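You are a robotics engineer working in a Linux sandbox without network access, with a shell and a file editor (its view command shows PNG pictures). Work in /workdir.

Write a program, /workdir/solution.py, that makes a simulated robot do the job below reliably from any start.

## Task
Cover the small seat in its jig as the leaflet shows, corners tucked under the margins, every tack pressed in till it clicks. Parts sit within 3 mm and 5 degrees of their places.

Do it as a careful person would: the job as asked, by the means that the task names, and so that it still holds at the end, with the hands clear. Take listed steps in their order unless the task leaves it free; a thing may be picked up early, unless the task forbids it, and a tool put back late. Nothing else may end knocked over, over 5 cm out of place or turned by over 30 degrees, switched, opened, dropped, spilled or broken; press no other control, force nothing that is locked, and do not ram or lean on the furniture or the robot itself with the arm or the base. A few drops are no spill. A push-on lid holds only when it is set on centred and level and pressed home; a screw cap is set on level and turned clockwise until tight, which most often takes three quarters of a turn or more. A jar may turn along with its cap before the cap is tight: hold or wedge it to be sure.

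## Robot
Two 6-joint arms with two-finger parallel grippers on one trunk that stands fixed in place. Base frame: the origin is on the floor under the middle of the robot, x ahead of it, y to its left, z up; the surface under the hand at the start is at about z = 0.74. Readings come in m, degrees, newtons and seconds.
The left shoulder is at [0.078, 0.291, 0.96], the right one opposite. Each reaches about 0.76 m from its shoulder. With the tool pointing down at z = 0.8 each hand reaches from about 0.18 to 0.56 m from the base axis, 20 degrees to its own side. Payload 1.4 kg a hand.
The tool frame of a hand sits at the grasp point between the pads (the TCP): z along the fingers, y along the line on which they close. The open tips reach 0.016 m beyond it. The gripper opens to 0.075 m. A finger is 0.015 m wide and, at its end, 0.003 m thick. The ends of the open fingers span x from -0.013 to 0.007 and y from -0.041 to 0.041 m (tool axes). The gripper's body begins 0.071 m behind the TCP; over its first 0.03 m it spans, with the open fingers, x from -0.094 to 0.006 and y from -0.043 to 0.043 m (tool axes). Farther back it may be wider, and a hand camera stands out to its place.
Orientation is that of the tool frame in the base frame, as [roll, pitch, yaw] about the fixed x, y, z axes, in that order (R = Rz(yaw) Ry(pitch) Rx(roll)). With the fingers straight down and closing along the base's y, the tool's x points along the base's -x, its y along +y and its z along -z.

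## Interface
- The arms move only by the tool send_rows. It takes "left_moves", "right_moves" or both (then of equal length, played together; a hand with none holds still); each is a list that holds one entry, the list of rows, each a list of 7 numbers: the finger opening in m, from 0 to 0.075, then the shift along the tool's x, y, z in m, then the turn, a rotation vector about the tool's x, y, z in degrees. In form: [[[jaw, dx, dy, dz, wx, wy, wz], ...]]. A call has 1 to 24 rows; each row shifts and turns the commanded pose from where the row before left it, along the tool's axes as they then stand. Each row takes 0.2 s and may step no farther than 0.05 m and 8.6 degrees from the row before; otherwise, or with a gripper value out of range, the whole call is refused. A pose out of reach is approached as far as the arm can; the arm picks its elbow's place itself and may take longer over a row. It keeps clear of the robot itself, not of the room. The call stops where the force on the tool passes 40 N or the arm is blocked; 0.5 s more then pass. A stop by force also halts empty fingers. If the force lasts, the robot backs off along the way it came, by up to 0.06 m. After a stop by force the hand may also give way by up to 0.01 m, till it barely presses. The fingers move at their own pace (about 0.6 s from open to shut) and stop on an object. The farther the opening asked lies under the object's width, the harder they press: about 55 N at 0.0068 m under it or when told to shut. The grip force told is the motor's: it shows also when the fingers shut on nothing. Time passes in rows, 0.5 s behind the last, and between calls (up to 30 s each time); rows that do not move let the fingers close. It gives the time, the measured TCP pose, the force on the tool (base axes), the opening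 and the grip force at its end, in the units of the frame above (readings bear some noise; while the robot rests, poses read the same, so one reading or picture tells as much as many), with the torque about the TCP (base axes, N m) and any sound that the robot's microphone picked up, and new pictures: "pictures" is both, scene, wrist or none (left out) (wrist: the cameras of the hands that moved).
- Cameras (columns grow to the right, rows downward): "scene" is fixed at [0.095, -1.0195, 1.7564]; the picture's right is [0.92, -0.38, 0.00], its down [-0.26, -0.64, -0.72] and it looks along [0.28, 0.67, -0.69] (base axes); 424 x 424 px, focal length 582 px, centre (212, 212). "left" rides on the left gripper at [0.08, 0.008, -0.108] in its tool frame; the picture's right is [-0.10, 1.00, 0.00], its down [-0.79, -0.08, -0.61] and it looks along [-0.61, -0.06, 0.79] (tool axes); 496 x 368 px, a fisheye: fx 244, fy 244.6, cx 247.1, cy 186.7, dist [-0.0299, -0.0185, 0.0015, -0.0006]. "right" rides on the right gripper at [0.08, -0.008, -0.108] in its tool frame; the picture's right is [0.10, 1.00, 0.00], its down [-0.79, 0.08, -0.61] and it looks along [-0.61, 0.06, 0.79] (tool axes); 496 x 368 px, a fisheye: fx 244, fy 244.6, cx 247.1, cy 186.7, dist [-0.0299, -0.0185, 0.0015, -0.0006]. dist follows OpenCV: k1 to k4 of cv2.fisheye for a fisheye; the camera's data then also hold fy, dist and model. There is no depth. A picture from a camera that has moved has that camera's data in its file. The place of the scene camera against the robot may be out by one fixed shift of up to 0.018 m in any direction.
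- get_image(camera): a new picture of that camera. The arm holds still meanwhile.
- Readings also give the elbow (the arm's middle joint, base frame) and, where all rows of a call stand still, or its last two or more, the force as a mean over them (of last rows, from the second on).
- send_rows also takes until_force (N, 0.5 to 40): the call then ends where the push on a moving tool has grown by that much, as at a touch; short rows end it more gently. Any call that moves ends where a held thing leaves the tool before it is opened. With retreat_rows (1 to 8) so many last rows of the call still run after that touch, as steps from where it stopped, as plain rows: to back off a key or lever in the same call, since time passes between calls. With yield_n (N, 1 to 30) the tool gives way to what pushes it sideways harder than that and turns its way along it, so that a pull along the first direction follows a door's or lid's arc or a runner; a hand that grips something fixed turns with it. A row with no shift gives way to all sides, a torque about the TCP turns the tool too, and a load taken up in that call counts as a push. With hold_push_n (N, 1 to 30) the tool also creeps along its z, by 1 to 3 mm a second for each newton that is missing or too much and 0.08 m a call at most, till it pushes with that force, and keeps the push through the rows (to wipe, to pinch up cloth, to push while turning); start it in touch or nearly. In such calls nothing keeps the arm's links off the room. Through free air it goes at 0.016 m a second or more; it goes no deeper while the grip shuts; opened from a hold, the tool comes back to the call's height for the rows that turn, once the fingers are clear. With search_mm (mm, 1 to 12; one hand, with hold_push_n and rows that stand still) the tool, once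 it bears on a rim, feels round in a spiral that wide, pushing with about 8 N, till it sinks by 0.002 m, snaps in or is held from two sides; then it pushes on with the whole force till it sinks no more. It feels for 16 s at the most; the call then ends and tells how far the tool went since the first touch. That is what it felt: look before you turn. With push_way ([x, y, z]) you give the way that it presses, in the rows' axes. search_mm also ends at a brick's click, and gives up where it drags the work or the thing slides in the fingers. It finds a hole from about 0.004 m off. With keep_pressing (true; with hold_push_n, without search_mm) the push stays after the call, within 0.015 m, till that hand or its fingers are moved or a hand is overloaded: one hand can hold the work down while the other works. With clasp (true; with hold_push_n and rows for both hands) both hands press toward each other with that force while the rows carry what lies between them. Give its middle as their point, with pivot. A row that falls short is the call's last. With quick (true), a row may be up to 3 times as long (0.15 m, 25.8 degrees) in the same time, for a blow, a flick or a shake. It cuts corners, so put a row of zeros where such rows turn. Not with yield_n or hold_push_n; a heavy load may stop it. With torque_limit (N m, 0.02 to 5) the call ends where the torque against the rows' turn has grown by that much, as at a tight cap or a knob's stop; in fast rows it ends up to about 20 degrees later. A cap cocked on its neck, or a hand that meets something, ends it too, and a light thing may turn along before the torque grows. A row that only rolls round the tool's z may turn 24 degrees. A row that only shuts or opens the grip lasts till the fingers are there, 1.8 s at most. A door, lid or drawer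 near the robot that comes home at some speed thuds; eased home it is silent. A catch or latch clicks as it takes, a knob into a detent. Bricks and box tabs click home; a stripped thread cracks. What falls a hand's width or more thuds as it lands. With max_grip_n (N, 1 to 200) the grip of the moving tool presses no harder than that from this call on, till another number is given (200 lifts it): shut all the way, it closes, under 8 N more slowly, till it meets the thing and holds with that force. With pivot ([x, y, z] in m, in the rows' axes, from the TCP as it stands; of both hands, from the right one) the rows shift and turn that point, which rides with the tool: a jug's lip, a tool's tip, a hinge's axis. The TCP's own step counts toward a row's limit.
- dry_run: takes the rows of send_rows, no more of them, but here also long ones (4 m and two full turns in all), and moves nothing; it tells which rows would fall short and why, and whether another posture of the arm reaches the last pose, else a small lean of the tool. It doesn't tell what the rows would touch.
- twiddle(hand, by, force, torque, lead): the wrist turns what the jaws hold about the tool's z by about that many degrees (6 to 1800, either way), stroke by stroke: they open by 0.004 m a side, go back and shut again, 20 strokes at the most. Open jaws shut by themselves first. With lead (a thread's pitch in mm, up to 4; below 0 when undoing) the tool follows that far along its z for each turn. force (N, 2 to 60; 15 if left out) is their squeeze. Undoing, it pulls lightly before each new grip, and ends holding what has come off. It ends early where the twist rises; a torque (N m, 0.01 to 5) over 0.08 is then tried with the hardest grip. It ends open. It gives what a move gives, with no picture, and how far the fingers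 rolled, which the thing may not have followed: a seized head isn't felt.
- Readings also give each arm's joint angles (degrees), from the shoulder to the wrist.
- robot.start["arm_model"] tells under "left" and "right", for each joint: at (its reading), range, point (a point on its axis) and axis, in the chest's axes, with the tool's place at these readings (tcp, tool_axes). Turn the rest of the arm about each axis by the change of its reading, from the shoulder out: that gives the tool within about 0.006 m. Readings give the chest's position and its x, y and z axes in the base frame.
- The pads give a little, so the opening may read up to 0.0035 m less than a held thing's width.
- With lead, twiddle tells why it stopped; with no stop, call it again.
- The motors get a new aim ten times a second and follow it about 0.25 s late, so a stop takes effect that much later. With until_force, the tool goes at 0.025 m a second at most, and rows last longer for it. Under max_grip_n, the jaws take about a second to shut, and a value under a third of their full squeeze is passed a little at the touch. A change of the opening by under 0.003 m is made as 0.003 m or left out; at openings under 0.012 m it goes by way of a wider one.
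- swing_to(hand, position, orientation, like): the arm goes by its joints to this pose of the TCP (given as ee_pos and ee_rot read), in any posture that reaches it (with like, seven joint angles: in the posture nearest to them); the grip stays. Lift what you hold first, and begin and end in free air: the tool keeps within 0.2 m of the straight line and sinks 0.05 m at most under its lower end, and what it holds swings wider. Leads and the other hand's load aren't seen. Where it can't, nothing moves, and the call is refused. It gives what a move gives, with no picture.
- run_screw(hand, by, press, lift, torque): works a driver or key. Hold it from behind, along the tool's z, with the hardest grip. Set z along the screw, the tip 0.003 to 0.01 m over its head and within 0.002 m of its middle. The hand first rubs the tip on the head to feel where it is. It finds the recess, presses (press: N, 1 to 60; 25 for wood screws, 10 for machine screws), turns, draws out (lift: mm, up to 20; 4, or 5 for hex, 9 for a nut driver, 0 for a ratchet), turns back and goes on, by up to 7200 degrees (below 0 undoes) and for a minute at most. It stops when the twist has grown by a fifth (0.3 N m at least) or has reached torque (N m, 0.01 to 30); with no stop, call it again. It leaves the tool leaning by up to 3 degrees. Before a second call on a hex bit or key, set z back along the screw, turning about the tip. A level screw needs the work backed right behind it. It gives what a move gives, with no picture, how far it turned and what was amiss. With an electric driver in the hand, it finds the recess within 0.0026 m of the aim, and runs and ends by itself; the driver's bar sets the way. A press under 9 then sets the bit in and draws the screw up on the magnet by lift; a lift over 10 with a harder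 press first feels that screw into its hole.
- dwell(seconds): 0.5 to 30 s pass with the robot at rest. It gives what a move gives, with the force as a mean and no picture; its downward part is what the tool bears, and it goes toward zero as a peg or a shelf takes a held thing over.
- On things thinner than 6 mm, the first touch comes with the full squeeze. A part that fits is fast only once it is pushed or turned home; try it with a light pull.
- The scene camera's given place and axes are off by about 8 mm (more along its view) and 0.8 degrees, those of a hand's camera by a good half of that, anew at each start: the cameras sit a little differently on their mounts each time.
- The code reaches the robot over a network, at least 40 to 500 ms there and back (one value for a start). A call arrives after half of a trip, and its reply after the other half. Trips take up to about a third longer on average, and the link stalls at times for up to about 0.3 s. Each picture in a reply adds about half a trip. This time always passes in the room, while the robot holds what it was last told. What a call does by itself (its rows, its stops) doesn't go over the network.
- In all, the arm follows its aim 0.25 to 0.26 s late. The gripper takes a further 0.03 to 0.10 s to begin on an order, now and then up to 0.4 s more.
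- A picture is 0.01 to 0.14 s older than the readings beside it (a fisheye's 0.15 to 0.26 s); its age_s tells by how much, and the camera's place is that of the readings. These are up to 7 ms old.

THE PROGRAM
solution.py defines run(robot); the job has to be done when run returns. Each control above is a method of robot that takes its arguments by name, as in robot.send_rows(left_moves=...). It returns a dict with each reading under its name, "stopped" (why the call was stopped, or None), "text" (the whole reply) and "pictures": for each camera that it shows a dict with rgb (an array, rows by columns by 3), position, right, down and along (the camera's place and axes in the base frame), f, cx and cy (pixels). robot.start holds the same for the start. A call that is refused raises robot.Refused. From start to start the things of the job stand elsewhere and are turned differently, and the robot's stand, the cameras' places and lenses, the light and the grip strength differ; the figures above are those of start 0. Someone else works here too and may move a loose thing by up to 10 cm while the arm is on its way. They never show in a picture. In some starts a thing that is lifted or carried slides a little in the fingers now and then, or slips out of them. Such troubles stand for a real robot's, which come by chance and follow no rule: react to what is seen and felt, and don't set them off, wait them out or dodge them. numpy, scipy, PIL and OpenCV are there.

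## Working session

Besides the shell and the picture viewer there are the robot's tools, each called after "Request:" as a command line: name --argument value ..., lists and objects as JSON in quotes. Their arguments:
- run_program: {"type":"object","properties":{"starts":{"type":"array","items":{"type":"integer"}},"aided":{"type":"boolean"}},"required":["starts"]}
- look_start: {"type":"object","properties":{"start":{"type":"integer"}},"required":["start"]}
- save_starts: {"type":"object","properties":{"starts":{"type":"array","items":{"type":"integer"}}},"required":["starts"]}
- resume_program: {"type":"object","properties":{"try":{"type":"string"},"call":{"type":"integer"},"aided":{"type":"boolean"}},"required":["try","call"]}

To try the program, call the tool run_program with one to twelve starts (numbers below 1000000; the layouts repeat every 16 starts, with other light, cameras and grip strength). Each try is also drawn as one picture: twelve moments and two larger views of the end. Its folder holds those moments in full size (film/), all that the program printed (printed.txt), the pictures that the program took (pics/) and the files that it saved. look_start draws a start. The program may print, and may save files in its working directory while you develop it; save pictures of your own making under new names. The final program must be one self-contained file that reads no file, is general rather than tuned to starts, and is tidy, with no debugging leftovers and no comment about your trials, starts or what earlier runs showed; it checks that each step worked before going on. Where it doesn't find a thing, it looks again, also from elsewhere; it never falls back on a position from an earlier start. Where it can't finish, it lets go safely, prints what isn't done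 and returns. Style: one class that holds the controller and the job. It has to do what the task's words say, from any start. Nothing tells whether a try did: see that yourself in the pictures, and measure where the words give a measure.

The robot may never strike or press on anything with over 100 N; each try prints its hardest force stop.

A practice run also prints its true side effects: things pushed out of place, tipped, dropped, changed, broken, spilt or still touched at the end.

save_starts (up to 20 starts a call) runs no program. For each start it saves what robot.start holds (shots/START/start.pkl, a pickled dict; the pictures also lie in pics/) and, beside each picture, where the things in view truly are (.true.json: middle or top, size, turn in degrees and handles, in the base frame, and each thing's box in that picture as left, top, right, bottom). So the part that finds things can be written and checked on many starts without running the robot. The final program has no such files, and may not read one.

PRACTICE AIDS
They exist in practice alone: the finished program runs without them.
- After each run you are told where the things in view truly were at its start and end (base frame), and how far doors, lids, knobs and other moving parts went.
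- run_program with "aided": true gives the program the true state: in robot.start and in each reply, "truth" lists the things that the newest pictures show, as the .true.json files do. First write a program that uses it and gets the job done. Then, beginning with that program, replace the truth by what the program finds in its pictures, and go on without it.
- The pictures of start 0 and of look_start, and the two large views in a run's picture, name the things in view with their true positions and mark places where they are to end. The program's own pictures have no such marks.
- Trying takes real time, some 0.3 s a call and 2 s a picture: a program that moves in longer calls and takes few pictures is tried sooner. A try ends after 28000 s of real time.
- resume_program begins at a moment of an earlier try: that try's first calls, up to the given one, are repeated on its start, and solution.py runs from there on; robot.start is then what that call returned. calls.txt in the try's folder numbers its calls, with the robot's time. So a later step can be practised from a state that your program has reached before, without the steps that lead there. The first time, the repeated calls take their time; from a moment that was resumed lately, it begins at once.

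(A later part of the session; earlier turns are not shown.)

```bash
cd /workdir && sed -n 860,1290p core.py
```

```text
        depth, from_pin = (cv2.distanceTransform(mask.astype(np.uint8), cv2.DIST_L2, 3) * view.grain
                           for mask in (blobs * (view.brown > 0.03), view.pin < 0.4))
        tacks = []
        for mask, area, score in ((blobs, 3e-5, 0.6), (depth > 0.0025, 4e-6, 0.9),
                                  ((depth > 0.001) & (from_pin < 0.009), 8e-6, 0.9)):
            _, _, boxes, middles = cv2.connectedComponentsWithStats(mask.astype(np.uint8))
            for box, middle in zip(boxes[1:], middles[1:]):
                size = view.grain[int(middle[1]), int(middle[0])]
                known = any(np.linalg.norm(project(view, tack.head) - middle) * size < 0.012 for tack in tacks)
                if not known and size < 0.0014 and area < box[4] * size ** 2 < 5e-4 and max(box[2:4]) * size < 0.035:
                    tack = self.fit_tack(view, middle - 0.5 * (mask is blobs))
                    if (tack.score > score and self.is_brown(view, tack.head)
                            and all(np.linalg.norm(tack.head - other.head) > 0.012 for other in tacks)):
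                        tacks.append(tack)
        return tacks

    @staticmethod
    def is_brown(view, head):
        """Whether a tack's head would have its colour; linen in the shade is as dark, but grey."""
        pixels = project(view, head + np.vstack([radius * CIRCLE for radius in (0.002, 0.004, 0.006)]) @ view.rot.T[:2])
        browns = sample(view.brown, pixels)[sample(view.inside, pixels) > 0]
        return len(browns) > 5 and np.percentile(browns, 70) > 0.055

    def ground_under(self, point):
        """The height of what a tack would rest on at a place."""
        boxes = np.array(FIXTURES)
        over = (boxes[:, 0:4:2] < point[:2]).all(1) & (boxes[:, 1:4:2] > point[:2]).all(1)
        return boxes[over, 5].max(initial=TABLE)

    def fit_tack(self, view, pixel, like=None):
        """The tack at a pixel that best explains a picture: lying, standing in a rack or, less likely, upside down."""
        found = []
        grounds = (RIM,) if self.ground_under(on_level(view, pixel, RIM)) == RIM else (0., TABLE, RACK_HOLES[0, 2])
        for ground in grounds if like is None else (like.ground,):
            start = on_level(view, pixel, ground + 0.006)
            if like is None and ground not in [self.ground_under(start + np.r_[0.007 * way, 0]) for way in CIRCLE[::4]]:
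                continue
            patch = self.patch(view, start)
            if patch.seen < 0.3:
                continue

            def place(poses):
                rise = np.radians(poses[:, 3])
                height = ground + HEAD_RADIUS * np.abs(np.cos(rise)) + HEAD_HALF * np.abs(np.sin(rise))
                heads = start + np.c_[poses[:, :2], 0 * rise] + np.outer((height - start[2]) / patch.ray[2], patch.ray)
                return heads, tack_axis(poses[:, 2], poses[:, 3])

            shifts = (0, 0.0035, -0.0035)
            kinds = [list(product(shifts, shifts, range(0, 360, 20), [0])), [(0, 0, 0, 90)]]
            if like is not None:
                kinds = [[(0, 0, bearing(like.axis), np.degrees(np.arcsin(like.axis[2])).round())]]
            elif np.linalg.norm(RACK_HOLES[:, :2] - start[:2], axis=1).min() < 0.006 and ground == RACK_HOLES[0, 2]:
                kinds = [[(0, 0, 0, -90)]]
            for poses in kinds:
                poses = np.array(poses, float)
                pose = poses[tack_match(patch, *place(poses)).argmax()]
                steps = np.diag([0.002, 0.002, 10, 10])[:2 if abs(pose[3]) > 80 else 3]
                for _ in range(16):
                    poses = pose + np.vstack([0 * pose, steps, -steps])
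                    if len(steps) > 2 and like is None:
                        poses[:, 3] = self.pin_rise(*place(poses), ground)
                    scores = tack_match(patch, *place(poses))
                    pose, steps = poses[scores.argmax()], steps * (0.5 if scores.argmax() == 0 else 1)
                    if steps[0, 0] < 0.0001:
                        break
                head, axis = (values[0] for values in place(pose[None]))
                tack = Bag(head=head, axis=axis, ground=ground, score=scores.max() + 0.1 * (pose[3] < -80), tries=0)
                if axis[2] > -0.9 and like is None:
                    tack.score -= 100 * self.misfit(tack)
                found.append(tack)
        return max(found, key=lambda tack: tack.score - 0.1 * (tack.axis[2] > 0.9), default=Bag(score=0.))

    def pin_rise(self, heads, axes, ground):
        """By how many degrees the pins of lying tacks have to slope up to clear the mat's edge."""
        level = unit(axes * [1, 1, 0])
        along = np.arange(0.006, PIN_END, 0.001)
        points = heads[:, None] + along[:, None] * level[:, None]
        slopes = over_mat(points) * np.arctan2(PIN_RADIUS - ground - HEAD_RADIUS, along)
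        return np.degrees(slopes.max(1)).clip(0, 40) * (ground < 0)

    def misfit(self, tack):
        """How far a tack's head would be sunk into something, or would hang in the air."""
        across = unit(np.cross(tack.axis, [0.001, 0, 1]))
        rim = tack.head + HEAD_RADIUS * CIRCLE @ np.array([across, np.cross(tack.axis, across)])
        rim = np.vstack([rim + side * HEAD_HALF * tack.axis for side in (1, -1)])
        gap = box_gaps(rim, np.array(FIXTURES)).min()
        return max(abs(gap) - 0.0015, 0)

    # ---------------------------------------------------------------- keeping clear

    def shelf(self):
        """The box of the robot's own front."""
        front, _, top = self.heading.T @ (SHELF - self.origin)
        return -1, front, -1, 1, top - 0.055, top

    def obstacles(self):
        heads = [bounds([hole + (TACK_TOP - HEAD_RADIUS) * UP], HEAD_RADIUS)
                 for hole, state in zip(PLY_HOLES, self.holes) if state != 'empty']
        return np.array(sum(self.boxes.values(), []) + heads + [self.shelf()])

    def clearance(self, pos, rot, jaw, ground=None, prey=None):
        """The least gap between the hand at a pose and anything else.

        A ground that the hand is meant to graze counts less, and so does the tack that it is after, which gives way.
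        """
        balls, boxes = HAND if jaw is None else hand_balls(jaw), self.obstacles()
        points = pos + balls[:, :3] @ rot.T
        if ground is not None:
            boxes[np.abs(boxes[:, 5] - ground) < 0.0025, 5] -= 0.003
        gaps = box_gaps(points, boxes).min(1)
        for tack in self.tacks:
            if pos[2] < 0.1 and np.linalg.norm(tack.head - pos) < 0.2:
                near = tack_gaps(points, tack)
                gaps = np.minimum(gaps, np.maximum(near + 0.001, near / 4) if tack is prey else near)
        return (gaps - balls[:, 3]).min()

    def reaches(self, arm, pos, rot, rise=0.025):
        """Whether the arm gets to a pose and to one above it with some joint travel to spare."""
        for lift in {0, rise}:
            goal = self.posture(arm, pos + lift * UP, rot) if self.stretch(arm, pos + lift * UP, rot) < 0.52 else None
            if goal is None or min((goal.q - arm.low).min(), (arm.high - goal.q).min()) < 0.03:
                return False
        return True

    def stretch(self, arm, pos, rot):
        """How far the wrist would be from the shoulder at a pose."""
        wrist = self.origin + self.heading @ (pos - rot @ [0.044, 0, 0.1665]) - arm.points[0]
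        out, fingers = unit(wrist * [1, 1, 0]), self.heading @ rot[:, 2]
        return np.linalg.norm(wrist - 0.074 * unit(out * (fingers @ out) + UP * fingers[2]) - 0.02 * out - 0.041 * UP)

    def above(self, arm, pos, rot, rise):
        """A place over a pose, drawn back as far as the arm needs, or None."""
        places = (pos + [-back, 0, rise] for back in (0, 0.004, 0.01, 0.02, 0.03, 0.045))
        return next((place for place in places if self.reaches(arm, place, rot, 0)), None)

    def nearest_arms(self, point):
        place = self.origin + self.heading @ point
        return sorted(self.arms.values(), key=lambda arm: np.linalg.norm(place - arm.points[0]))

    def radial(self, arm, point):
        """The bearing of a point from the arm's foot."""
        return bearing(point - self.foot(arm))

    def vantage(self, arm, point, distance, side):
        """A free pose from which the hand's camera looks down on a point, or None."""
        for pitch, farther in ((-5, 0), (-5, 0.03), (10, 0.02), (10, 0.06), (25, 0.06), (25, 0.1), (35, 0.13)):
            for turned in (0, 30, -30, 60, -60, 90, -90):
                rot = attitude(self.radial(arm, point) + side + turned, pitch)
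                pos = point - rot @ (arm.camera_pos + (distance + farther) * np.array([-0.33, 0, 0.944]))
                if self.clearance(pos, rot, 0.06) > 0.012 and self.reaches(arm, pos, rot, 0):
                    return pos, rot
        return None

    # ---------------------------------------------------------------- moving

    def send(self, arm, rows, rest=0, **options):
        """Play rows and then so many still ones, 24 to a call."""
        rows = rows + [[float(arm.jaw)] + [0.] * 6] * rest
        for i in range(0, len(rows), 24):
            try:
                self.take(self.robot.send_rows(**{arm.side + '_moves': [rows[i:i + 24]]}, **options))
            except self.robot.Refused as refusal:
                arm.aim = arm.now.pos, arm.now.rot
                raise Trouble(f'a move was refused ({refusal})') from refusal
            if self.reply['stopped']:
                arm.aim = arm.now.pos, arm.now.rot
                break
        return self.reply

    def rows_to(self, arm, pos, rot, step):
        """Rows that take the arm's aim straight to a pose as the readings give it."""
        here, axes = arm.aim
        twist = rotvec(axes.T @ rot)
        count = int(max(np.linalg.norm(pos - here) / step, np.degrees(np.linalg.norm(twist)) / 8.4)) + 1
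        rows = []
        for _ in range(count):
            rows.append([float(v) for v in (arm.jaw, *(axes.T @ (pos - here) / count), *np.degrees(twist / count))])
            axes = axes @ turn(twist / count)
        arm.aim = pos, rot
        return rows

    def move(self, arm, *poses, step=0.03, **options):
        """Go through poses of the jig's frame in straight lines."""
        goals = [self.goal(arm, pos, rot) for pos, rot in poses]
        return self.send(arm, [row for goal in goals for row in self.rows_to(arm, goal.pos, goal.rot, step)], **options)

    def nudge(self, arm, shift, spin=(0, 0, 0), step=0.01, **options):
        """Shift and turn the aim by so much in the jig's frame."""
        pos, rot = arm.aim
        return self.send(arm, self.rows_to(arm, pos + self.heading @ shift, turn(self.heading @ spin) @ rot, step),
                         **options)

    def lag(self, arm):
        """How far the tool is from its aim, in the jig's axes."""
        return self.heading.T @ (arm.now.pos - arm.aim[0])

    def resync(self, arm):
        """In free air the tool follows its aim; where it is far off (over 1), the robot has cut the aim short."""
        off = max(np.linalg.norm(self.lag(arm)) / 0.012, np.linalg.norm(rotvec(arm.aim[1].T @ arm.now.rot)) / 0.05)
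        if off > 1:
            arm.aim = arm.now.pos, arm.now.rot
        return off

    def ease(self, arm, shift, spin, rows=2, swirl=0., **options):
        """Shift and turn the aim with a dying quiver, which keeps the joints from sticking, circling by swirl."""
        pos, rot = arm.aim
        quivering = []
        for k in range(1, rows + 8):
            share, size = min(k / rows, 1), min((rows + 7 - k) / 8, 1)
            circle = swirl * np.array([np.cos(k * 1.3), np.sin(k * 1.3), 0]) * ramp(k, rows, 0.5 * rows)
            quivering += self.rows_to(arm, pos + share * shift + circle,
                                      turn(share * spin) @ rot @ turn((-1) ** k * size * QUIVER), 0.045)
        return self.send(arm, quivering, **options)

    def steer(self, arm, pos, rot, gain=1., **options):
        """Ease the aim on by as much as the tool is off a pose, which makes up for a load's sag."""
        goal = self.goal(arm, pos, rot)
        return self.ease(arm, gain * (goal.pos - arm.now.pos), gain * rotvec(goal.rot @ arm.now.rot.T), **options)

    def close_in(self, arm, pos, rot, within=0.0008, rows=2, give=0.013):
        """Steer till the tool is at a pose, or is held up by more than it may give; the height matters least."""
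        for attempt in range(4):
            blocked = self.reply['stopped'] or self.lag(arm)[2] > give
            if blocked or np.linalg.norm((pos - self.tool(arm)[0]) * [1, 1, 0.3]) < within:
                break
            self.steer(arm, pos, rot, gain=0.7 if attempt else 1, rows=2 if attempt else rows)

    def settle(self, arm, pos, rot, within=0.0007, rows=2):
        """Go to a near pose in free air and take out what the soft joints leave over."""
        goal = self.goal(arm, pos, rot)
        self.ease(arm, goal.pos - arm.aim[0], rotvec(goal.rot @ arm.aim[1].T), rows)
        self.close_in(arm, pos, rot, within)
        if np.linalg.norm((pos - self.tool(arm)[0]) * [1, 1, 0.5]) > 0.004:
            raise Trouble(f'the {arm.side} hand doesn\'t get to its place')
        self.resync(arm)

    def raised(self, arm, pos, rot, level):
        """Joint angles for a pose lifted to a level, drawn in if it is out of reach there."""
        inward = unit((self.foot(arm) - pos) * [1, 1, 0])
        for back in (0, 0.02, 0.05, -0.03, -0.06):
            goal = self.posture(arm, np.r_[pos[:2], max(pos[2], level)] + back * inward, rot)
            if goal is not None:
                return goal.q
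        return None

    def route(self, arm, pos, rot, goal):
        """Joint angles from here to a goal, by way of the lowest level at which the hand stays clear."""
        here, axes = self.tool(arm)
        offset = self.heading @ here + self.origin - arm.now.pos, self.heading @ pos + self.origin - goal.pos
        twist = (rotvec(self.heading @ axes @ arm.now.rot.T), rotvec(self.heading @ rot @ goal.rot.T))
        best = (-np.inf, None)
        for level in (-1, 0.06, 0.09, 0.125, 0.16, 0.21):
            stops = [arm.now.q, goal.q]
            if level > 0:
                if level < min(here[2], pos[2]):
                    continue
                stops[1:1] = [self.raised(arm, p, r, level) for p, r in ((here, axes), (pos, rot)) if p[2] < level]
                if any(q is None for q in stops):
                    continue
            legs = [np.linspace(a, b, int(np.abs((b - a) * [2, 2, 1.5, 1, 1, 1]).max() / 0.13) + 2)[1:]
                    for a, b in zip(stops, stops[1:])]
            way = np.vstack([arm.now.q] + legs)
            gaps, places = [], []
            for share, q in zip(np.linspace(0, 1, len(way)), way):
                p, r = forward(arm, q)[:2]
                p = self.heading.T @ (p + (1 - share) * offset[0] + share * offset[1] - self.origin)
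                r = self.heading.T @ turn((1 - share) * twist[0] + share * twist[1]) @ r
                gaps.append(self.clearance(p, r, arm.jaw if arm.held is None else arm.width))
                places.append(p)
            gone = np.r_[0, np.cumsum(np.linalg.norm(np.diff(places, axis=0), axis=1))]
            wanted = np.minimum(0.7 * gaps[0] + 0.2 * gone, 0.7 * gaps[-1] + 0.2 * (gone[-1] - gone))
            spare = (gaps - np.minimum(wanted, 0.025 + 0.01 * (arm.held is not None)))[1:-1].min(initial=1)
            if spare > best[0] and min(gaps[1:]) > min(0, gaps[0]):
                best = (spare, legs)
                if spare > -0.001:
                    break
        if best[1] is None:
            raise Trouble(f'the {arm.side} hand has no clear way')
        return best[1]

    def travel(self, arm, pos, rot, jaw=None):
        """Go to a pose in free air, by the joints and over whatever is in the way."""
        self.resync(arm)
        goal = self.goal(arm, pos, rot)
        arm.jaw = arm.jaw if jaw is None else jaw
        rows = [[float(arm.jaw)] + [0.] * 6] * (3 if arm.held is None and arm.jaw < arm.width - 0.005 else 0)
        for leg in self.route(arm, pos, rot, goal):
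            for q in leg:
                rows += self.rows_to(arm, *forward(arm, q)[:2], 0.048)
            rows.append([float(arm.jaw)] + [0.] * 6)
        self.send(arm, rows, rest=1)
        if self.reply['stopped']:
            raise Trouble(str(self.reply['stopped']).split(';')[0])
        if self.resync(arm) > 2:
            raise Trouble(f'the {arm.side} arm fell short of its place')

    def grip(self, arm, jaw, force=None, **options):
        arm.jaw = jaw
        if force is not None:
            options['max_grip_n'] = force
        self.send(arm, [], rest=1 if force is None else 4, **options)
        return arm.width

    def picture(self, arm):
        """A picture from the hand's camera, taken once the arm is at rest."""
        for _ in range(3):
            before = arm.now.q
            self.send(arm, [], rest=1, pictures='wrist')
            if np.abs(arm.now.q - before).max() < np.radians(0.25):
                break
        return self.make_view(arm, self.reply['pictures'][arm.side])

    # ---------------------------------------------------------------- finding the jig

    def park(self, arm):
        side = 1 if arm.side == 'left' else -1
        place = self.heading.T @ ([0.27, side * 0.53, 1.0] - self.origin)
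        self.travel(arm, place, self.heading.T @ attitude(side * 45, 15))

    def use(self, arm):
        """One arm works at a time; the other waits at its side."""
        if self.active is not None and self.active is not arm:
            self.park(self.active)
        self.active = arm

    def visit(self, arm, pose, jaw):
        """Take an empty hand to a pose, if there is one; tells whether it got there."""
        if pose is None:
            return False
        self.use(arm)
        try:
            self.travel(arm, *pose, jaw=jaw)
        except Trouble:
            return False
        return True

    def find_rack(self, arm):
        """Look for the arm's own rack; returns the picture, the marks of its holes and its middle in the base frame."""
        side, holes = (1, RACK_HOLES[:5]) if arm.side == 'left' else (-1, RACK_HOLES[5:])
        for x, y, z in ((0.38, 0.3, 0.97), (0.38, 0.2, 0.97), (0.38, 0.42, 0.97), (0.3, 0.3, 0.95), (0.44, 0.3, 0.94)):
            self.attempt(self.travel, arm, np.array([x, side * y, z]) - self.origin, attitude(), 0.075)
            view = self.picture(arm)
            pixels = wood_holes(view.rgb)
            seen = on_level(view, pixels, holes[0, 2])
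            for inner in (holes, holes[[0, 1, 2, 4]], holes[[0, 1, 3, 4]], holes[[0, 2, 3, 4]]):
                _, pairs, _, _ = match_pattern(inner[:, :2], seen[:, :2], np.arange(-30, 31, 2), 0.35, 0.006)
                if len(pairs) == len(inner):
                    middle = np.mean([seen[k] - inner[i] + holes[2] for i, k in pairs], 0)
                    return view, [(None, inner[i], pixels[k], 0.15) for i, k in pairs], middle + self.origin
        raise Trouble(f'the {arm.side} rack of the jig is nowhere to be seen')

    def find_jig(self):
        """Set the jig's frame by its two racks."""
        left, right = self.arms.values()
        first, second = (left, right) if left.now.pos[1] > -right.now.pos[1] else (right, left)
        self.park(second)
        found = {}
        for arm in (first, second):
            found[arm.side] = self.find_rack(arm)
            self.park(arm)
        self.heading = about_z(bearing(found['left'][2] - found['right'][2]) - 90)
        self.origin = (found['left'][2] + found['right'][2]) / 2 - self.heading @ RACK_HOLES.mean(0)
        self.boxes = {'fixtures': FIXTURES}
        for view, marks, _ in found.values():
            self.learn(view, marks)
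        for flap in self.corners + self.margins:
            self.set_flap(flap, -35, 2)
        for slab in (self.foam, self.ply):
            self.boxes[slab.name] = [bounds(slab.home + SLAB_CORNERS, 0)]

    def survey(self):
        """Show each hand's camera the jig from many sides, which tells the arm's errors."""
        for slab, side, arm in ((self.ply, -1, self.arms['right']), (self.foam, 1, self.arms['left'])):
            for x, y, z, yaw, pitch in SURVEY:
                if self.visit(arm, (np.array([x, side * y, z]), attitude(side * yaw, pitch)), 0.075):
                    view = self.picture(arm)
                    if slab.part is None:
                        self.spot_slab(view, slab, slab.home)
                    self.learn(view, self.find_marks(view))
        feet = [self.foot(arm) + self.fit[arm.params][BASE] for arm in self.arms.values()]
        self.heading = about_z(90 - bearing(feet[0] - feet[1]))
        self.origin = np.mean([arm.points[0] for arm in self.arms.values()], 0) - self.heading @ np.mean(feet, 0)
        for _ in range(4):
            self.refit(self.sightings)

    # ---------------------------------------------------------------- the foam and the ply

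    def spot_slab(self, view, slab, around):
        """Seek a slab's two finger holes in a picture and give the slab a fresh pose by them."""
        pairs = []
        for z in {slab.home[2], slab.seated, slab.seated + 0.025, slab.seated + 0.05}:
            places, scores = ring_map(view, np.r_[around[:2], z], np.eye(3)[:2], FINGER_HOLE_RADIUS, 0.15, slab.name)
            first = places[scores.argmax()]
            scores = scores * (np.abs(np.linalg.norm(places - first, axis=1) - 0.058) < 0.007)
            rough = np.array([first, places[scores.argmax()]])
            pairs += [(scores.max(), hole_pair(view, rough, lean)) for lean in LEANS if scores.max() > 0.5]
        if not pairs:
            return False
        plainness, best = max(pairs, key=lambda pair: pair[0] + pair[1].score)
        for step in (0, 4, 4, 2, 2, 1, 1):
            best = max([best] + [hole_pair(view, best.ends, best.lean + step * way) for way in CIRCLE[::4]],
                       key=lambda pair: pair.score)
        if plainness + best.score < 1.1:
            return False
        middle, rot = best.ends.mean(0), about_z(bearing((best.ends[0] - best.ends[1]) @ best.tilt) % 180 - 90)
        on_battens = on_level(view, project(view, middle), slab.home[2])
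        if np.linalg.norm(on_battens - slab.home) < 0.03 and abs(middle[2] - slab.home[2]) < 0.04:
            self.set_slab(slab, on_battens, rot, [0.015, 0.015, 0.0003, 0.002, 0.002, 0.06])
        else:
            self.set_slab(slab, middle, best.tilt @ rot, [0.02, 0.02, 0.02, 0.03, 0.03, 0.06])
        return True

    def find_slab(self, slab, around):
        """Look for a slab where it should be, and then all along its way to the seat."""
        slab.part = None
        for place in [around, around + [-0.07, 0, 0]] + [slab.home * [0, share, 1] for share in (0, 0.5, 1, 1.3, -0.4)]:
            for arm in self.nearest_arms(place):
                if self.visit(arm, self.slab_vantage(arm, place), 0.075):
                    view = self.picture(arm)
                    found = self.spot_slab(view, slab, place)
                    self.learn(view, self.find_marks(view))
                    if found and not self.is_sunk(slab):
                        return
                    slab.part = None
                    break
        raise Trouble(f'the {slab.name} is nowhere to be seen')

    def is_sunk(self, slab):
        """Whether a slab would lie in what is in the seat already; then the holes seen aren't its own."""
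        pose = self.fit[slab.part]
        return np.linalg.norm(pose[:2]) < 0.02 and pose[2] < self.floor + slab.thickness / 2
```

```bash
cd /workdir && sed -n 1290,1680p core.py
```

```text
        return np.linalg.norm(pose[:2]) < 0.02 and pose[2] < self.floor + slab.thickness / 2

    def look_at(self, place):
        """Look down on a place from well above, with the working arm if it can; None if neither gets there."""
        for arm in [self.active] + self.nearest_arms(place):
            if self.visit(arm, self.slab_vantage(arm, place), 0.075):
                return self.look(arm)
        return None

    def slab_vantage(self, arm, place):
        for pitch, distance in ((5, 0.2), (15, 0.2), (25, 0.22), (35, 0.24)):
            rot = attitude(self.radial(arm, place), pitch)
            pos = place - rot @ (arm.camera_pos + distance * np.array([-0.3, 0, 0.954]))
            if (self.clearance(pos, rot, 0.075) > 0.02 and self.stretch(arm, pos, rot) < 0.5
                    and self.reaches(arm, pos, rot, 0)):
                return pos, rot
        return None

    def slab_pose(self, arm, slab, held, place, least=0., steepest=20):
        """The tool's pose that has a held slab's lowest edge at a place's height, as level as the reach allows."""
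        for tilt in np.radians(np.arange(0, steepest + 1, 2)):
            axes = turn([0, -tilt, 0])
            rot = axes @ held.rot.T
            pos = place + max(slab.half[0] * np.sin(tilt), least) * UP + slab.thickness * axes[:, 2] - rot @ held.pos
            if self.stretch(arm, pos, rot) < 0.508:
                return pos, rot
        return None, None

    def plan_carry(self, slab, place, drop):
        """The arm, the slab's pose in its tool's axes and how far the slab is to drop at a place; or None."""
        middle, axes = self.fit[slab.part][:3], turn(self.fit[slab.part][3:])
        ways = [(abs(pitch - 25) / 6 + abs(roll) / 5 + tilt / 3 + more / 0.008 + (arm is not self.active) / 2,
                 arm.side, pitch, roll, tilt, drop + more)
                for arm in self.arms.values() for pitch in (0, 10, 18, 25, 28, 31, 33)
                for roll in range(-6, 7, 3) for tilt in (0, 4, 8, 10) for more in (0, 0.008)]
        for _, side, pitch, roll, tilt, fall in sorted(ways):
            arm, (offset, rot) = self.arms[side], slab_hold(pitch, roll, slab.depth)
            held = Bag(pos=-rot.T @ offset, rot=rot.T)
            poses = [(middle + axes @ offset, axes @ rot), self.slab_pose(arm, slab, held, place, fall, tilt),
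                     self.slab_pose(arm, slab, held, np.r_[place[:2], CARRY], 0, tilt + 8)]
            if all(pos is not None and self.reaches(arm, pos, rot, 0) and self.clearance(pos, rot, None) > 0.002
                   for pos, rot in poses):
                return arm, held, fall
        return None

    def take_slab(self, arm, slab, held):
        """Put the fingertips into a slab's two holes and pinch the web between them."""
        def grasp(rise):
            rot = turn(self.fit[slab.part][3:]) @ held.rot.T
            return self.above(arm, self.fit[slab.part][:3] - rot @ held.pos, rot, rise), rot

        self.travel(arm, *grasp(0.055), jaw=0.075)
        if sum(mark[0] == slab.part for mark in self.look(arm).marks) < 2:
            raise Trouble(f'the {slab.name} isn\'t where it was')
        arm.jaw = 0.054
        self.settle(arm, *grasp(slab.depth + 0.007), within=0.001, rows=4)
        self.steer(arm, *grasp(0), rows=4)
        if self.tool(arm)[0][2] > grasp(0)[0][2] + 0.005:
            raise Trouble(f'the fingers don\'t go into the {slab.name}\'s holes')
        if not 0.018 < self.grip(arm, 0, slab.squeeze) < 0.05:
            raise Trouble(f'the fingers don\'t get hold of the {slab.name}')

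    def check_hold(self, arm, name, least):
        if arm.width < least or self.reply['stopped']:
            raise Trouble(f'the {name} has left the fingers')

    def see_held_slab(self, arm, slab, held):
        """Measure how a slab hangs in the fingers."""
        self.check_hold(arm, slab.name, 0.015)
        view = self.picture(arm)
        pos, rot = view.tool_pos, view.tool_rot
        fit = outline_fit(view, slab, pos + rot @ held.pos, rot @ held.rot)
        self.note(arm, 'held', fit)
        if fit is not None:
            shift, spin = rot.T @ (fit[0] - pos) - held.pos, rotvec(rot.T @ fit[1] @ held.rot.T)
            trust = 1 if np.linalg.norm(shift) > 0.003 else 0.6
            held.pos, held.rot = held.pos + trust * shift, turn(trust * spin) @ held.rot

    def lift_slab(self, arm, slab, held):
        """Raise a slab over the flaps, out from under a margin if it lies close to the seat, and level it."""
        _, y, top = self.fit[slab.part][:3]
        aside = np.clip(0.286 - abs(y), 0, 0.025) * np.sign(y) * (abs(y) > 0.2 and top < RIM)
        slab.part = None
        self.boxes.pop(slab.name)
        pos, rot = self.tool(arm)
        steps = ((0, 0.012), (aside, 0.022), (aside, max(CARRY + slab.thickness - top, 0.022)))
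        places = [self.above(arm, pos + [0, shift, 0], rot, rise) for shift, rise in steps]
        if any(place is None for place in places):
            places = [self.above(arm, pos, rot, rise) for _, rise in steps]
        self.move(arm, *((place, rot) for place in places), step=0.015)
        self.see_held_slab(arm, slab, held)
        self.resync(arm)
        pos, rot = self.tool(arm)
        corners = pos + (held.pos + (SLAB_CORNERS - slab.thickness * UP) @ held.rot.T) @ rot.T
        if corners[:, 2].min() < CARRY - 0.014:
            level = self.slab_pose(arm, slab, held, np.r_[corners.mean(0)[:2] - [0.01, 0], CARRY])
            if level[0] is not None and self.reaches(arm, *level, 0):
                self.steer(arm, *level, rows=4)
                self.see_held_slab(arm, slab, held)

    def carry_slab(self, slab, place, drop):
        """Take a slab by its finger holes and let it down at a place, or first where the other arm can get at it."""
        plan = self.plan_carry(slab, place, drop)
        if plan is None:
            place = slab.halfway
            plan = self.plan_carry(slab, place, 0.002)
        if plan is None:
            raise Trouble(f'neither arm can carry the {slab.name} from where it lies')
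        arm, held, drop = plan
        self.use(arm)
        self.note(arm, 'plan', arm.side, np.degrees(np.arcsin(held.rot[2, :2])), drop, place)
        self.take_slab(arm, slab, held)
        start = self.tool(arm)
        self.lift_slab(arm, slab, held)

        def over(height, least=0.):
            return self.slab_pose(arm, slab, held, np.r_[place[:2], height], least)

        across = over(CARRY - self.lag(arm)[2] - 0.004)
        if across[0] is None:
            self.move(arm, (start[0] + 0.005 * UP, start[1]), step=0.015)
            raise Trouble(f'the {slab.name} hangs askew')
        self.move(arm, across, step=0.025)
        self.see_held_slab(arm, slab, held)
        self.steer(arm, *over(CARRY - 0.012))
        self.see_held_slab(arm, slab, held)
        self.close_in(arm, *over(RIM + 0.008), rows=6, give=0.006)
        self.check_hold(arm, slab.name, 0.015)
        self.note(arm, 'entry', over(RIM + 0.008)[0])
        self.steer(arm, *over(place[2] - 0.001, drop), rows=12, swirl=0.0008)
        if not drop and not self.reply['stopped']:
            self.ease(arm, self.goal(arm, *over(place[2] - 0.001)).pos - arm.aim[0], np.zeros(3), rows=16, swirl=0.002)
        self.note(arm, 'down')

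    def let_go(self, arm, jaw, rise=0.04):
        """Open the fingers and draw the hand up."""
        self.grip(arm, jaw)
        self.draw_up(arm, rise)

    def draw_up(self, arm, rise):
        pos, rot = self.tool(arm)
        if np.linalg.norm(self.lag(arm)) > 0.008:
            self.send(arm, self.rows_to(arm, arm.now.pos, arm.now.rot, 0.012))
        if pos[2] < 0.12:
            place = self.above(arm, pos, rot, rise)
            self.nudge(arm, rise * UP if place is None else place - pos, step=0.012)

    def seat_slab(self, slab):
        """Bring a slab into the seat. If it keeps lying high, it is taken out and the linen is spread again."""
        around, lowerings = slab.home, 0
        for _ in range(14):
            if slab.part is None:
                self.find_slab(slab, around)
            pose = self.fit[slab.part]
            self.note(self.active, 'found', pose)
            low = pose[2] < slab.seated + 0.004
            if low and np.linalg.norm(pose[:2]) < 0.0028 and np.abs(pose[3:]).max() < 0.04:
                self.boxes.pop(slab.name)
                self.floor = slab.seated
                return
            around = pose[:3].copy()
            try:
                if lowerings < 2 or low and abs(pose[1]) < 0.05:
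                    self.carry_slab(slab, self.floor * UP, slab.drop)
                    lowerings += abs(self.tool(self.active)[0][1]) < 0.05
                elif abs(pose[1]) < 0.24:
                    self.carry_slab(slab, slab.halfway, 0.002)
                else:
                    lowerings = 0
                    for flap in self.margins + self.corners:
                        self.attempt(self.spread, flap)
                    continue
            except Trouble as trouble:
                print(f'{trouble}; looking again')
            if slab.part is None:
                around = np.r_[self.tool(self.active)[0][:2], slab.seated]
                for flap in self.corners + self.margins:
                    self.set_flap(flap, -47, 9)
            slab.part = None
            self.let_go(self.active, 0.053)
            self.loosen()
        raise Trouble(f'the {slab.name} doesn\'t sit in the middle of the seat')

    # ---------------------------------------------------------------- the corners and the margins

    def plan_sweep(self, flap, sense):
        """The arm, the tool's axes and the way for shut fingers that sweep a flap in and lay it flat (sense 1), or out.

        Fingers that overhang the flap or point at its hinge tend to jam it.
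        """
        ways, push = [], sense * flap.inward
        for arm in self.arms.values():
            radial = self.radial(arm, flap.pivot)
            for turned, pitch, roll in product(range(-120, 121, 15), SWEEP_PITCHES, (0, 15, -15)):
                rot = attitude(radial + turned, pitch, roll)
                points = SHUT_FINGERS @ rot.T
                height, ahead = points[:, 2] - points[:, 2].min(), points @ push
                edge, higher = (np.where(height < limit, ahead, -1).argmax() for limit in (0.009, 0.025))
                overhang = np.degrees(np.arctan((ahead[higher] - ahead[edge]) / 0.016))
                cost = (max(overhang, 8) / 12 + 5 * max(rot[:, 2] @ flap.inward + 0.25 * (sense < 0), 0)
                        + abs(turned) / 90 + abs(roll) / 30 + abs(pitch - 12) / 60 + (arm is not self.active) / 2)
                ways.append((cost, arm, rot, points[edge], points[height.argmin()], overhang))
        for _, arm, rot, edge, tip, overhang in sorted(ways, key=lambda way: way[0]):
            reach = 0.0315 - 0.002 * (overhang > 30) - 0.001 * min(flap.tries, 2) - 0.003 * (sense < 0)
            angles = np.linspace(-70 if overhang < 25 else -60, 15, 6) if sense > 0 else np.linspace(100, -35, 9)
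            sweep = [(0.047, angles[0] + 20 * (sense < 0))] + [(reach, angle) for angle in angles]
            for along in (0,) if not len(flap.eyelets) else (0.03, -0.03, flap.half - 0.017, 0.017 - flap.half):
                hinge = flap.pivot + along * flap.axis
                way = [hinge + radius * turn(np.radians(angle) * flap.axis) @ UP - edge for radius, angle in sweep]
                if sense > 0:
                    way += [hinge + 0.016 * flap.inward + 0.013 * UP - tip, hinge + 0.022 * flap.inward - tip]
                way = [np.maximum(pos, [-1, -1, self.floor + 0.001 - tip[2]]) for pos in way]
                way.insert(0, way[0] + (0.03 if sense > 0 else 0.06) * UP)
                if (all(self.stretch(arm, pos, rot) < 0.506 for pos in way)
                        and all(self.clearance(pos + 0.002 * UP, rot, 0., RIM) > 0.0028 for pos in way if sense > 0)
                        and all(self.clearance(pos, rot, None) > 0.002 for pos in way)
                        and all(self.reaches(arm, way[k], rot, 0) for k in (0, 1, -1))):
                    return arm, rot, way
        raise Trouble(f'neither hand can get at the {flap.name}')

    def sweep(self, flap, sense):
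        box = self.boxes.pop(flap.name, [])
        arm, rot, way = self.plan_sweep(flap, sense)
        self.use(arm)
        self.note(arm, 'fold', flap.name, arm.side, np.round(way[1], 3), np.round(rot[:, 2], 2), np.round(rot[:, 0], 2))
        self.boxes[flap.name] = box
        self.travel(arm, way[0], rot, jaw=0.)
        self.settle(arm, way[1], rot, within=0.002, rows=4)
        self.move(arm, *((pos, rot) for pos in way[2:]), step=0.006)
        return arm

    def spread(self, flap):
        """Turn a flap back out, in case a slab has brushed it in."""
        self.set_flap(flap, 0, 45)
        flap.part = None
        self.draw_up(self.sweep(flap, -1), 0.03)
        self.set_flap(flap, -47, 9)

    def fold(self, flap):
        """Sweep a flap in from outside and press it down on the ply."""
        arm = self.sweep(flap, 1)
        self.nudge(arm, -0.004 * UP, rest=1)
        self.nudge(arm, 0.03 * UP)
        self.set_flap(flap, 91.3, 1.5)
        self.boxes.pop(flap.name)

    def lies_flat(self, view, flap):
        """Whether a flap's linen covers the ply; a margin that is folded only once has to show its eyelets there."""
        if len(flap.eyelets) and sum(mark[0] == flap.part for mark in view.marks) >= 2:
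            return True
        pixels = project(view, [flap.pivot + inward * flap.inward + along * flap.half * flap.axis
                                for inward in (0.018, 0.022, 0.026) for along in (-0.3, -0.15, 0.15, 0.3)])
        shares = looks_like('linen', view, sample(view.rgb, pixels)) * sample(view.free, pixels)
        self.note(self.active, 'corner', flap.name, shares.mean())
        return shares.mean() > 0.7 and (flap.tries > 1 or not len(flap.eyelets))

    def fold_flaps(self, flaps):
        for _ in range(4):
            for flap in flaps:
                try:
                    self.fold(flap)
                except Trouble as trouble:
                    print(f'{trouble}; trying again')
                    self.let_go(self.active, 0.)
                    self.set_flap(flap, 91.3, 1.5)
                flap.tries += 1
            self.loosen()
            for place in [np.array([0.01, 0, RIM])] + [flap.pivot + 0.02 * flap.inward for flap in flaps]:
                view = self.look_at(place) if flaps else None
                flaps = [flap for flap in flaps if view is None or not self.lies_flat(view, flap)]
            if not flaps:
                return
            for flap in flaps:
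                self.set_flap(flap, 0, 45)
                flap.part = None
        raise Trouble(f'the {flaps[0].name} doesn\'t stay down')

    # ---------------------------------------------------------------- tacks

    def grasps(self, tack):
        """Ways to take a tack, each with its merit: across the head, by the pin or end to end."""
        if abs(tack.axis[2]) > 0.85:
            yaws = range(-165, 181, 15)
            ways = list(product(['head'], yaws, [0], [(0.028, 0, 0), (0.022, 0, 0), (0.028, -0.004, 0)]))
            ways += product(['pin'] if tack.axis[2] > 0 else [], yaws, [0.0135], [(0.018, 0, 0)])
        else:
            yaws = bearing(tack.axis) + np.array([0, 180])
            jaws = [(0.028, 0, 0)] + [(0.022, 0, aside) for aside in (0, 0.002, -0.002, 0.0035, -0.0035, 0.005, -0.005)]
            ways = list(product(['head'], yaws, (0, 0.003, -0.003), jaws))
            ways += product(['pin'], yaws, (0.012, 0.015, 0.018), [(0.014, 0, 0), (0.009, 0, 0)])
            ways += product(['ends'], yaws + 90, [0.007], [(0.032, ahead, 0) for ahead in (0, 0.003, -0.003)])
        for kind, yaw, along, (jaw, ahead, aside) in ways:
            point = tack.head + along * tack.axis + about_z(yaw) @ [ahead, aside, 0]
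            depth = min(0.0045 if kind == 'pin' else 0.006, point[2] - tack.ground - 0.0012)
            for pitch in PITCHES:
                rot = attitude(yaw, pitch)
                pos = point - rot @ [-0.002 + 0.005 * np.sin(np.radians(pitch)), 0, 0.013]
                pos[2] = point[2] - depth + finger_extent(rot, -UP)
                gap = self.clearance(pos, rot, jaw, tack.ground, tack)
                if gap > -0.001 - 0.0004 * min(tack.tries, 3):
                    merit = (1000 * min(gap, 0.0035) - {'head': 0, 'pin': 1.2, 'ends': 1.5}[kind] - abs(pitch - 5) / 60
                             - 150 * (abs(along) * (kind == 'head') + abs(ahead)) - 50 * abs(aside) + 20 * jaw)
                    yield Bag(kind=kind, pos=pos, rot=rot, jaw=jaw, yaw=yaw, pitch=pitch, merit=merit)

    def steep_grasp(self, arm, tack):
        """A grasp from which the hand can go on to hold the tack pin down over the seat, or None."""
        if tack.axis[2] < -0.9:
            grasps = [grasp for grasp in self.grasps(tack) if grasp.pitch > 45]
            grasps.sort(key=lambda grasp: abs(wrap(grasp.yaw - self.radial(arm, tack.head))) / 60 - grasp.merit)
            return next((grasp for grasp in grasps if self.reaches(arm, grasp.pos, grasp.rot)), None)
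        if abs(tack.axis[2]) > 0.1 or tack.ground > 0:
            return None
        rot = attitude(bearing(-tack.axis), -STEEP)
        pos = tack.head + tack.axis * (0.0055 - finger_extent(rot, tack.axis))
        pos[2] = tack.ground + 0.0015 + finger_extent(rot, -UP)
        if self.clearance(pos, rot, 0.027, tack.ground) > 0.002 and self.reaches(arm, pos, rot):
            return Bag(kind='head', pos=pos, rot=rot, jaw=0.027)
        return None

    def lay_bys(self, arm, start):
        """Free places on the mat, the handiest first, where a tack would lie right for an arm's steep grasp.

        With no arm named, the tack may lie any way.
        """
        spots = [np.array([x, y, HEAD_RADIUS]) for x in (-0.16, -0.18, -0.09) for y in np.arange(-0.42, 0.43, 0.03)]
        spots.sort(key=lambda spot: np.linalg.norm(spot) + 0.5 * np.linalg.norm(spot - start) + 0.1 * (spot[0] < -0.17))
        for head in spots:
            near = min([np.linalg.norm(tack.head - head) for tack in self.tacks], default=1)
            if near < 0.04 or box_gaps(head[None], self.obstacles()[2:]).min() < 0.022:
                continue
            yaws = np.arange(-133, 134, 7) if arm else np.array([90, -90, 45, -45, 135, -135])
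            if arm:
                suits = [all(self.steep_grasp(arm, Bag(head=head + [shift, 0, 0], axis=tack_axis(yaw, 0), ground=0.))
                             for shift in (0.005, -0.005)) for yaw in yaws]
                leeway = distance_transform_cdt(np.r_[False, suits, False])[1:-1]
                yaws = [yaws[k] for k in np.argsort(-leeway) if leeway[k] > 1][:4]
            for yaw in yaws:
                yield Bag(head=head, axis=tack_axis(yaw, 0), ground=0., tries=0)

    def lay_pose(self, arm, held, place, margin=0.0025):
        """The tool's pose that lays a held tack on its side at a place, or None."""
        for pitch in lay_pitches(held):
            rot = attitude(bearing(place.axis) - bearing(attitude(0, pitch) @ held.axis), pitch)
            pos = place.head - rot @ held.head
            pos[2] = 0.001 + max(tack_extent(rot @ held.axis, -UP) - (rot @ held.head)[2], finger_extent(rot, -UP))
            if self.clearance(pos, rot, 0.034, 0.) > margin and self.reaches(arm, pos, rot):
                return pos, rot
        return None

    def note_tacks(self, view, place):
        """Renew the list of loose tacks by a picture; it is trusted most round the place that it is aimed at.

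        Shadows at the seat or the table's edge can look like tacks, so what shows there counts as tried and comes last.
        """
        taken = [self.hole_place(index) for index, state in enumerate(self.holes) if state != 'empty']
        taken += list(self.on_part(self.ply.part, FINGER_HOLES))
        seen = [tack for tack in self.see_tacks(view) if tack.head[0] < MAT_BACK
                and np.linalg.norm((taken - tack.head)[:, :2], axis=1).min() > 0.018]
        for tack in seen:
            doubtful = bool(np.all(np.abs(tack.head[:2]) < (0.125, 0.145)) or tack.head[0] < TABLE_EDGE + 0.003)
            tack.tries = max([old.tries for old in self.tacks + self.phantoms
                              if np.linalg.norm(old.head - tack.head) < 0.018], default=2 * doubtful)
        unseen = [old for old in self.tacks if all(np.linalg.norm(old.head - tack.head) > 0.018 for tack in seen)]
        self.tacks = seen
        for old in unseen:
            if np.linalg.norm((old.head - place)[:2]) > 0.05 or self.patch(view, old.head).seen < 0.8:
                self.tacks.append(old)
            else:
                old.tries += 1
                self.phantoms.append(old)

    def view_ground(self, place, distance, turned=0):
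        """Look down on a place for tacks; returns the picture, or None if neither arm gets there."""
        arms = self.nearest_arms(place + [0, 0.06 if self.active.side == 'left' else -0.06, 0])
        for arm in arms:
            if self.visit(arm, self.vantage(arm, place, distance, turned), 0.06):
                view = self.look(arm)
                self.note_tacks(view, place)
                return view
        return None

    def seek_tacks(self, times):
        """Look over the front of the table; from the second time on farther afield and from other sides."""
        for side in (-1, 1) if self.active.side == 'right' else (1, -1):
            for x, y in TACK_GROUNDS if times else TACK_GROUNDS[:3]:
                if side * y > TABLE_END:
                    self.view_ground(np.array([x, side * y, 0.]), 0.23, side * (0, 0, 45, -45)[times % 4])

    def inspect(self, tack):
        """Look closely at a tack; from further sides unless it is plain how it lies."""
        last = None
```

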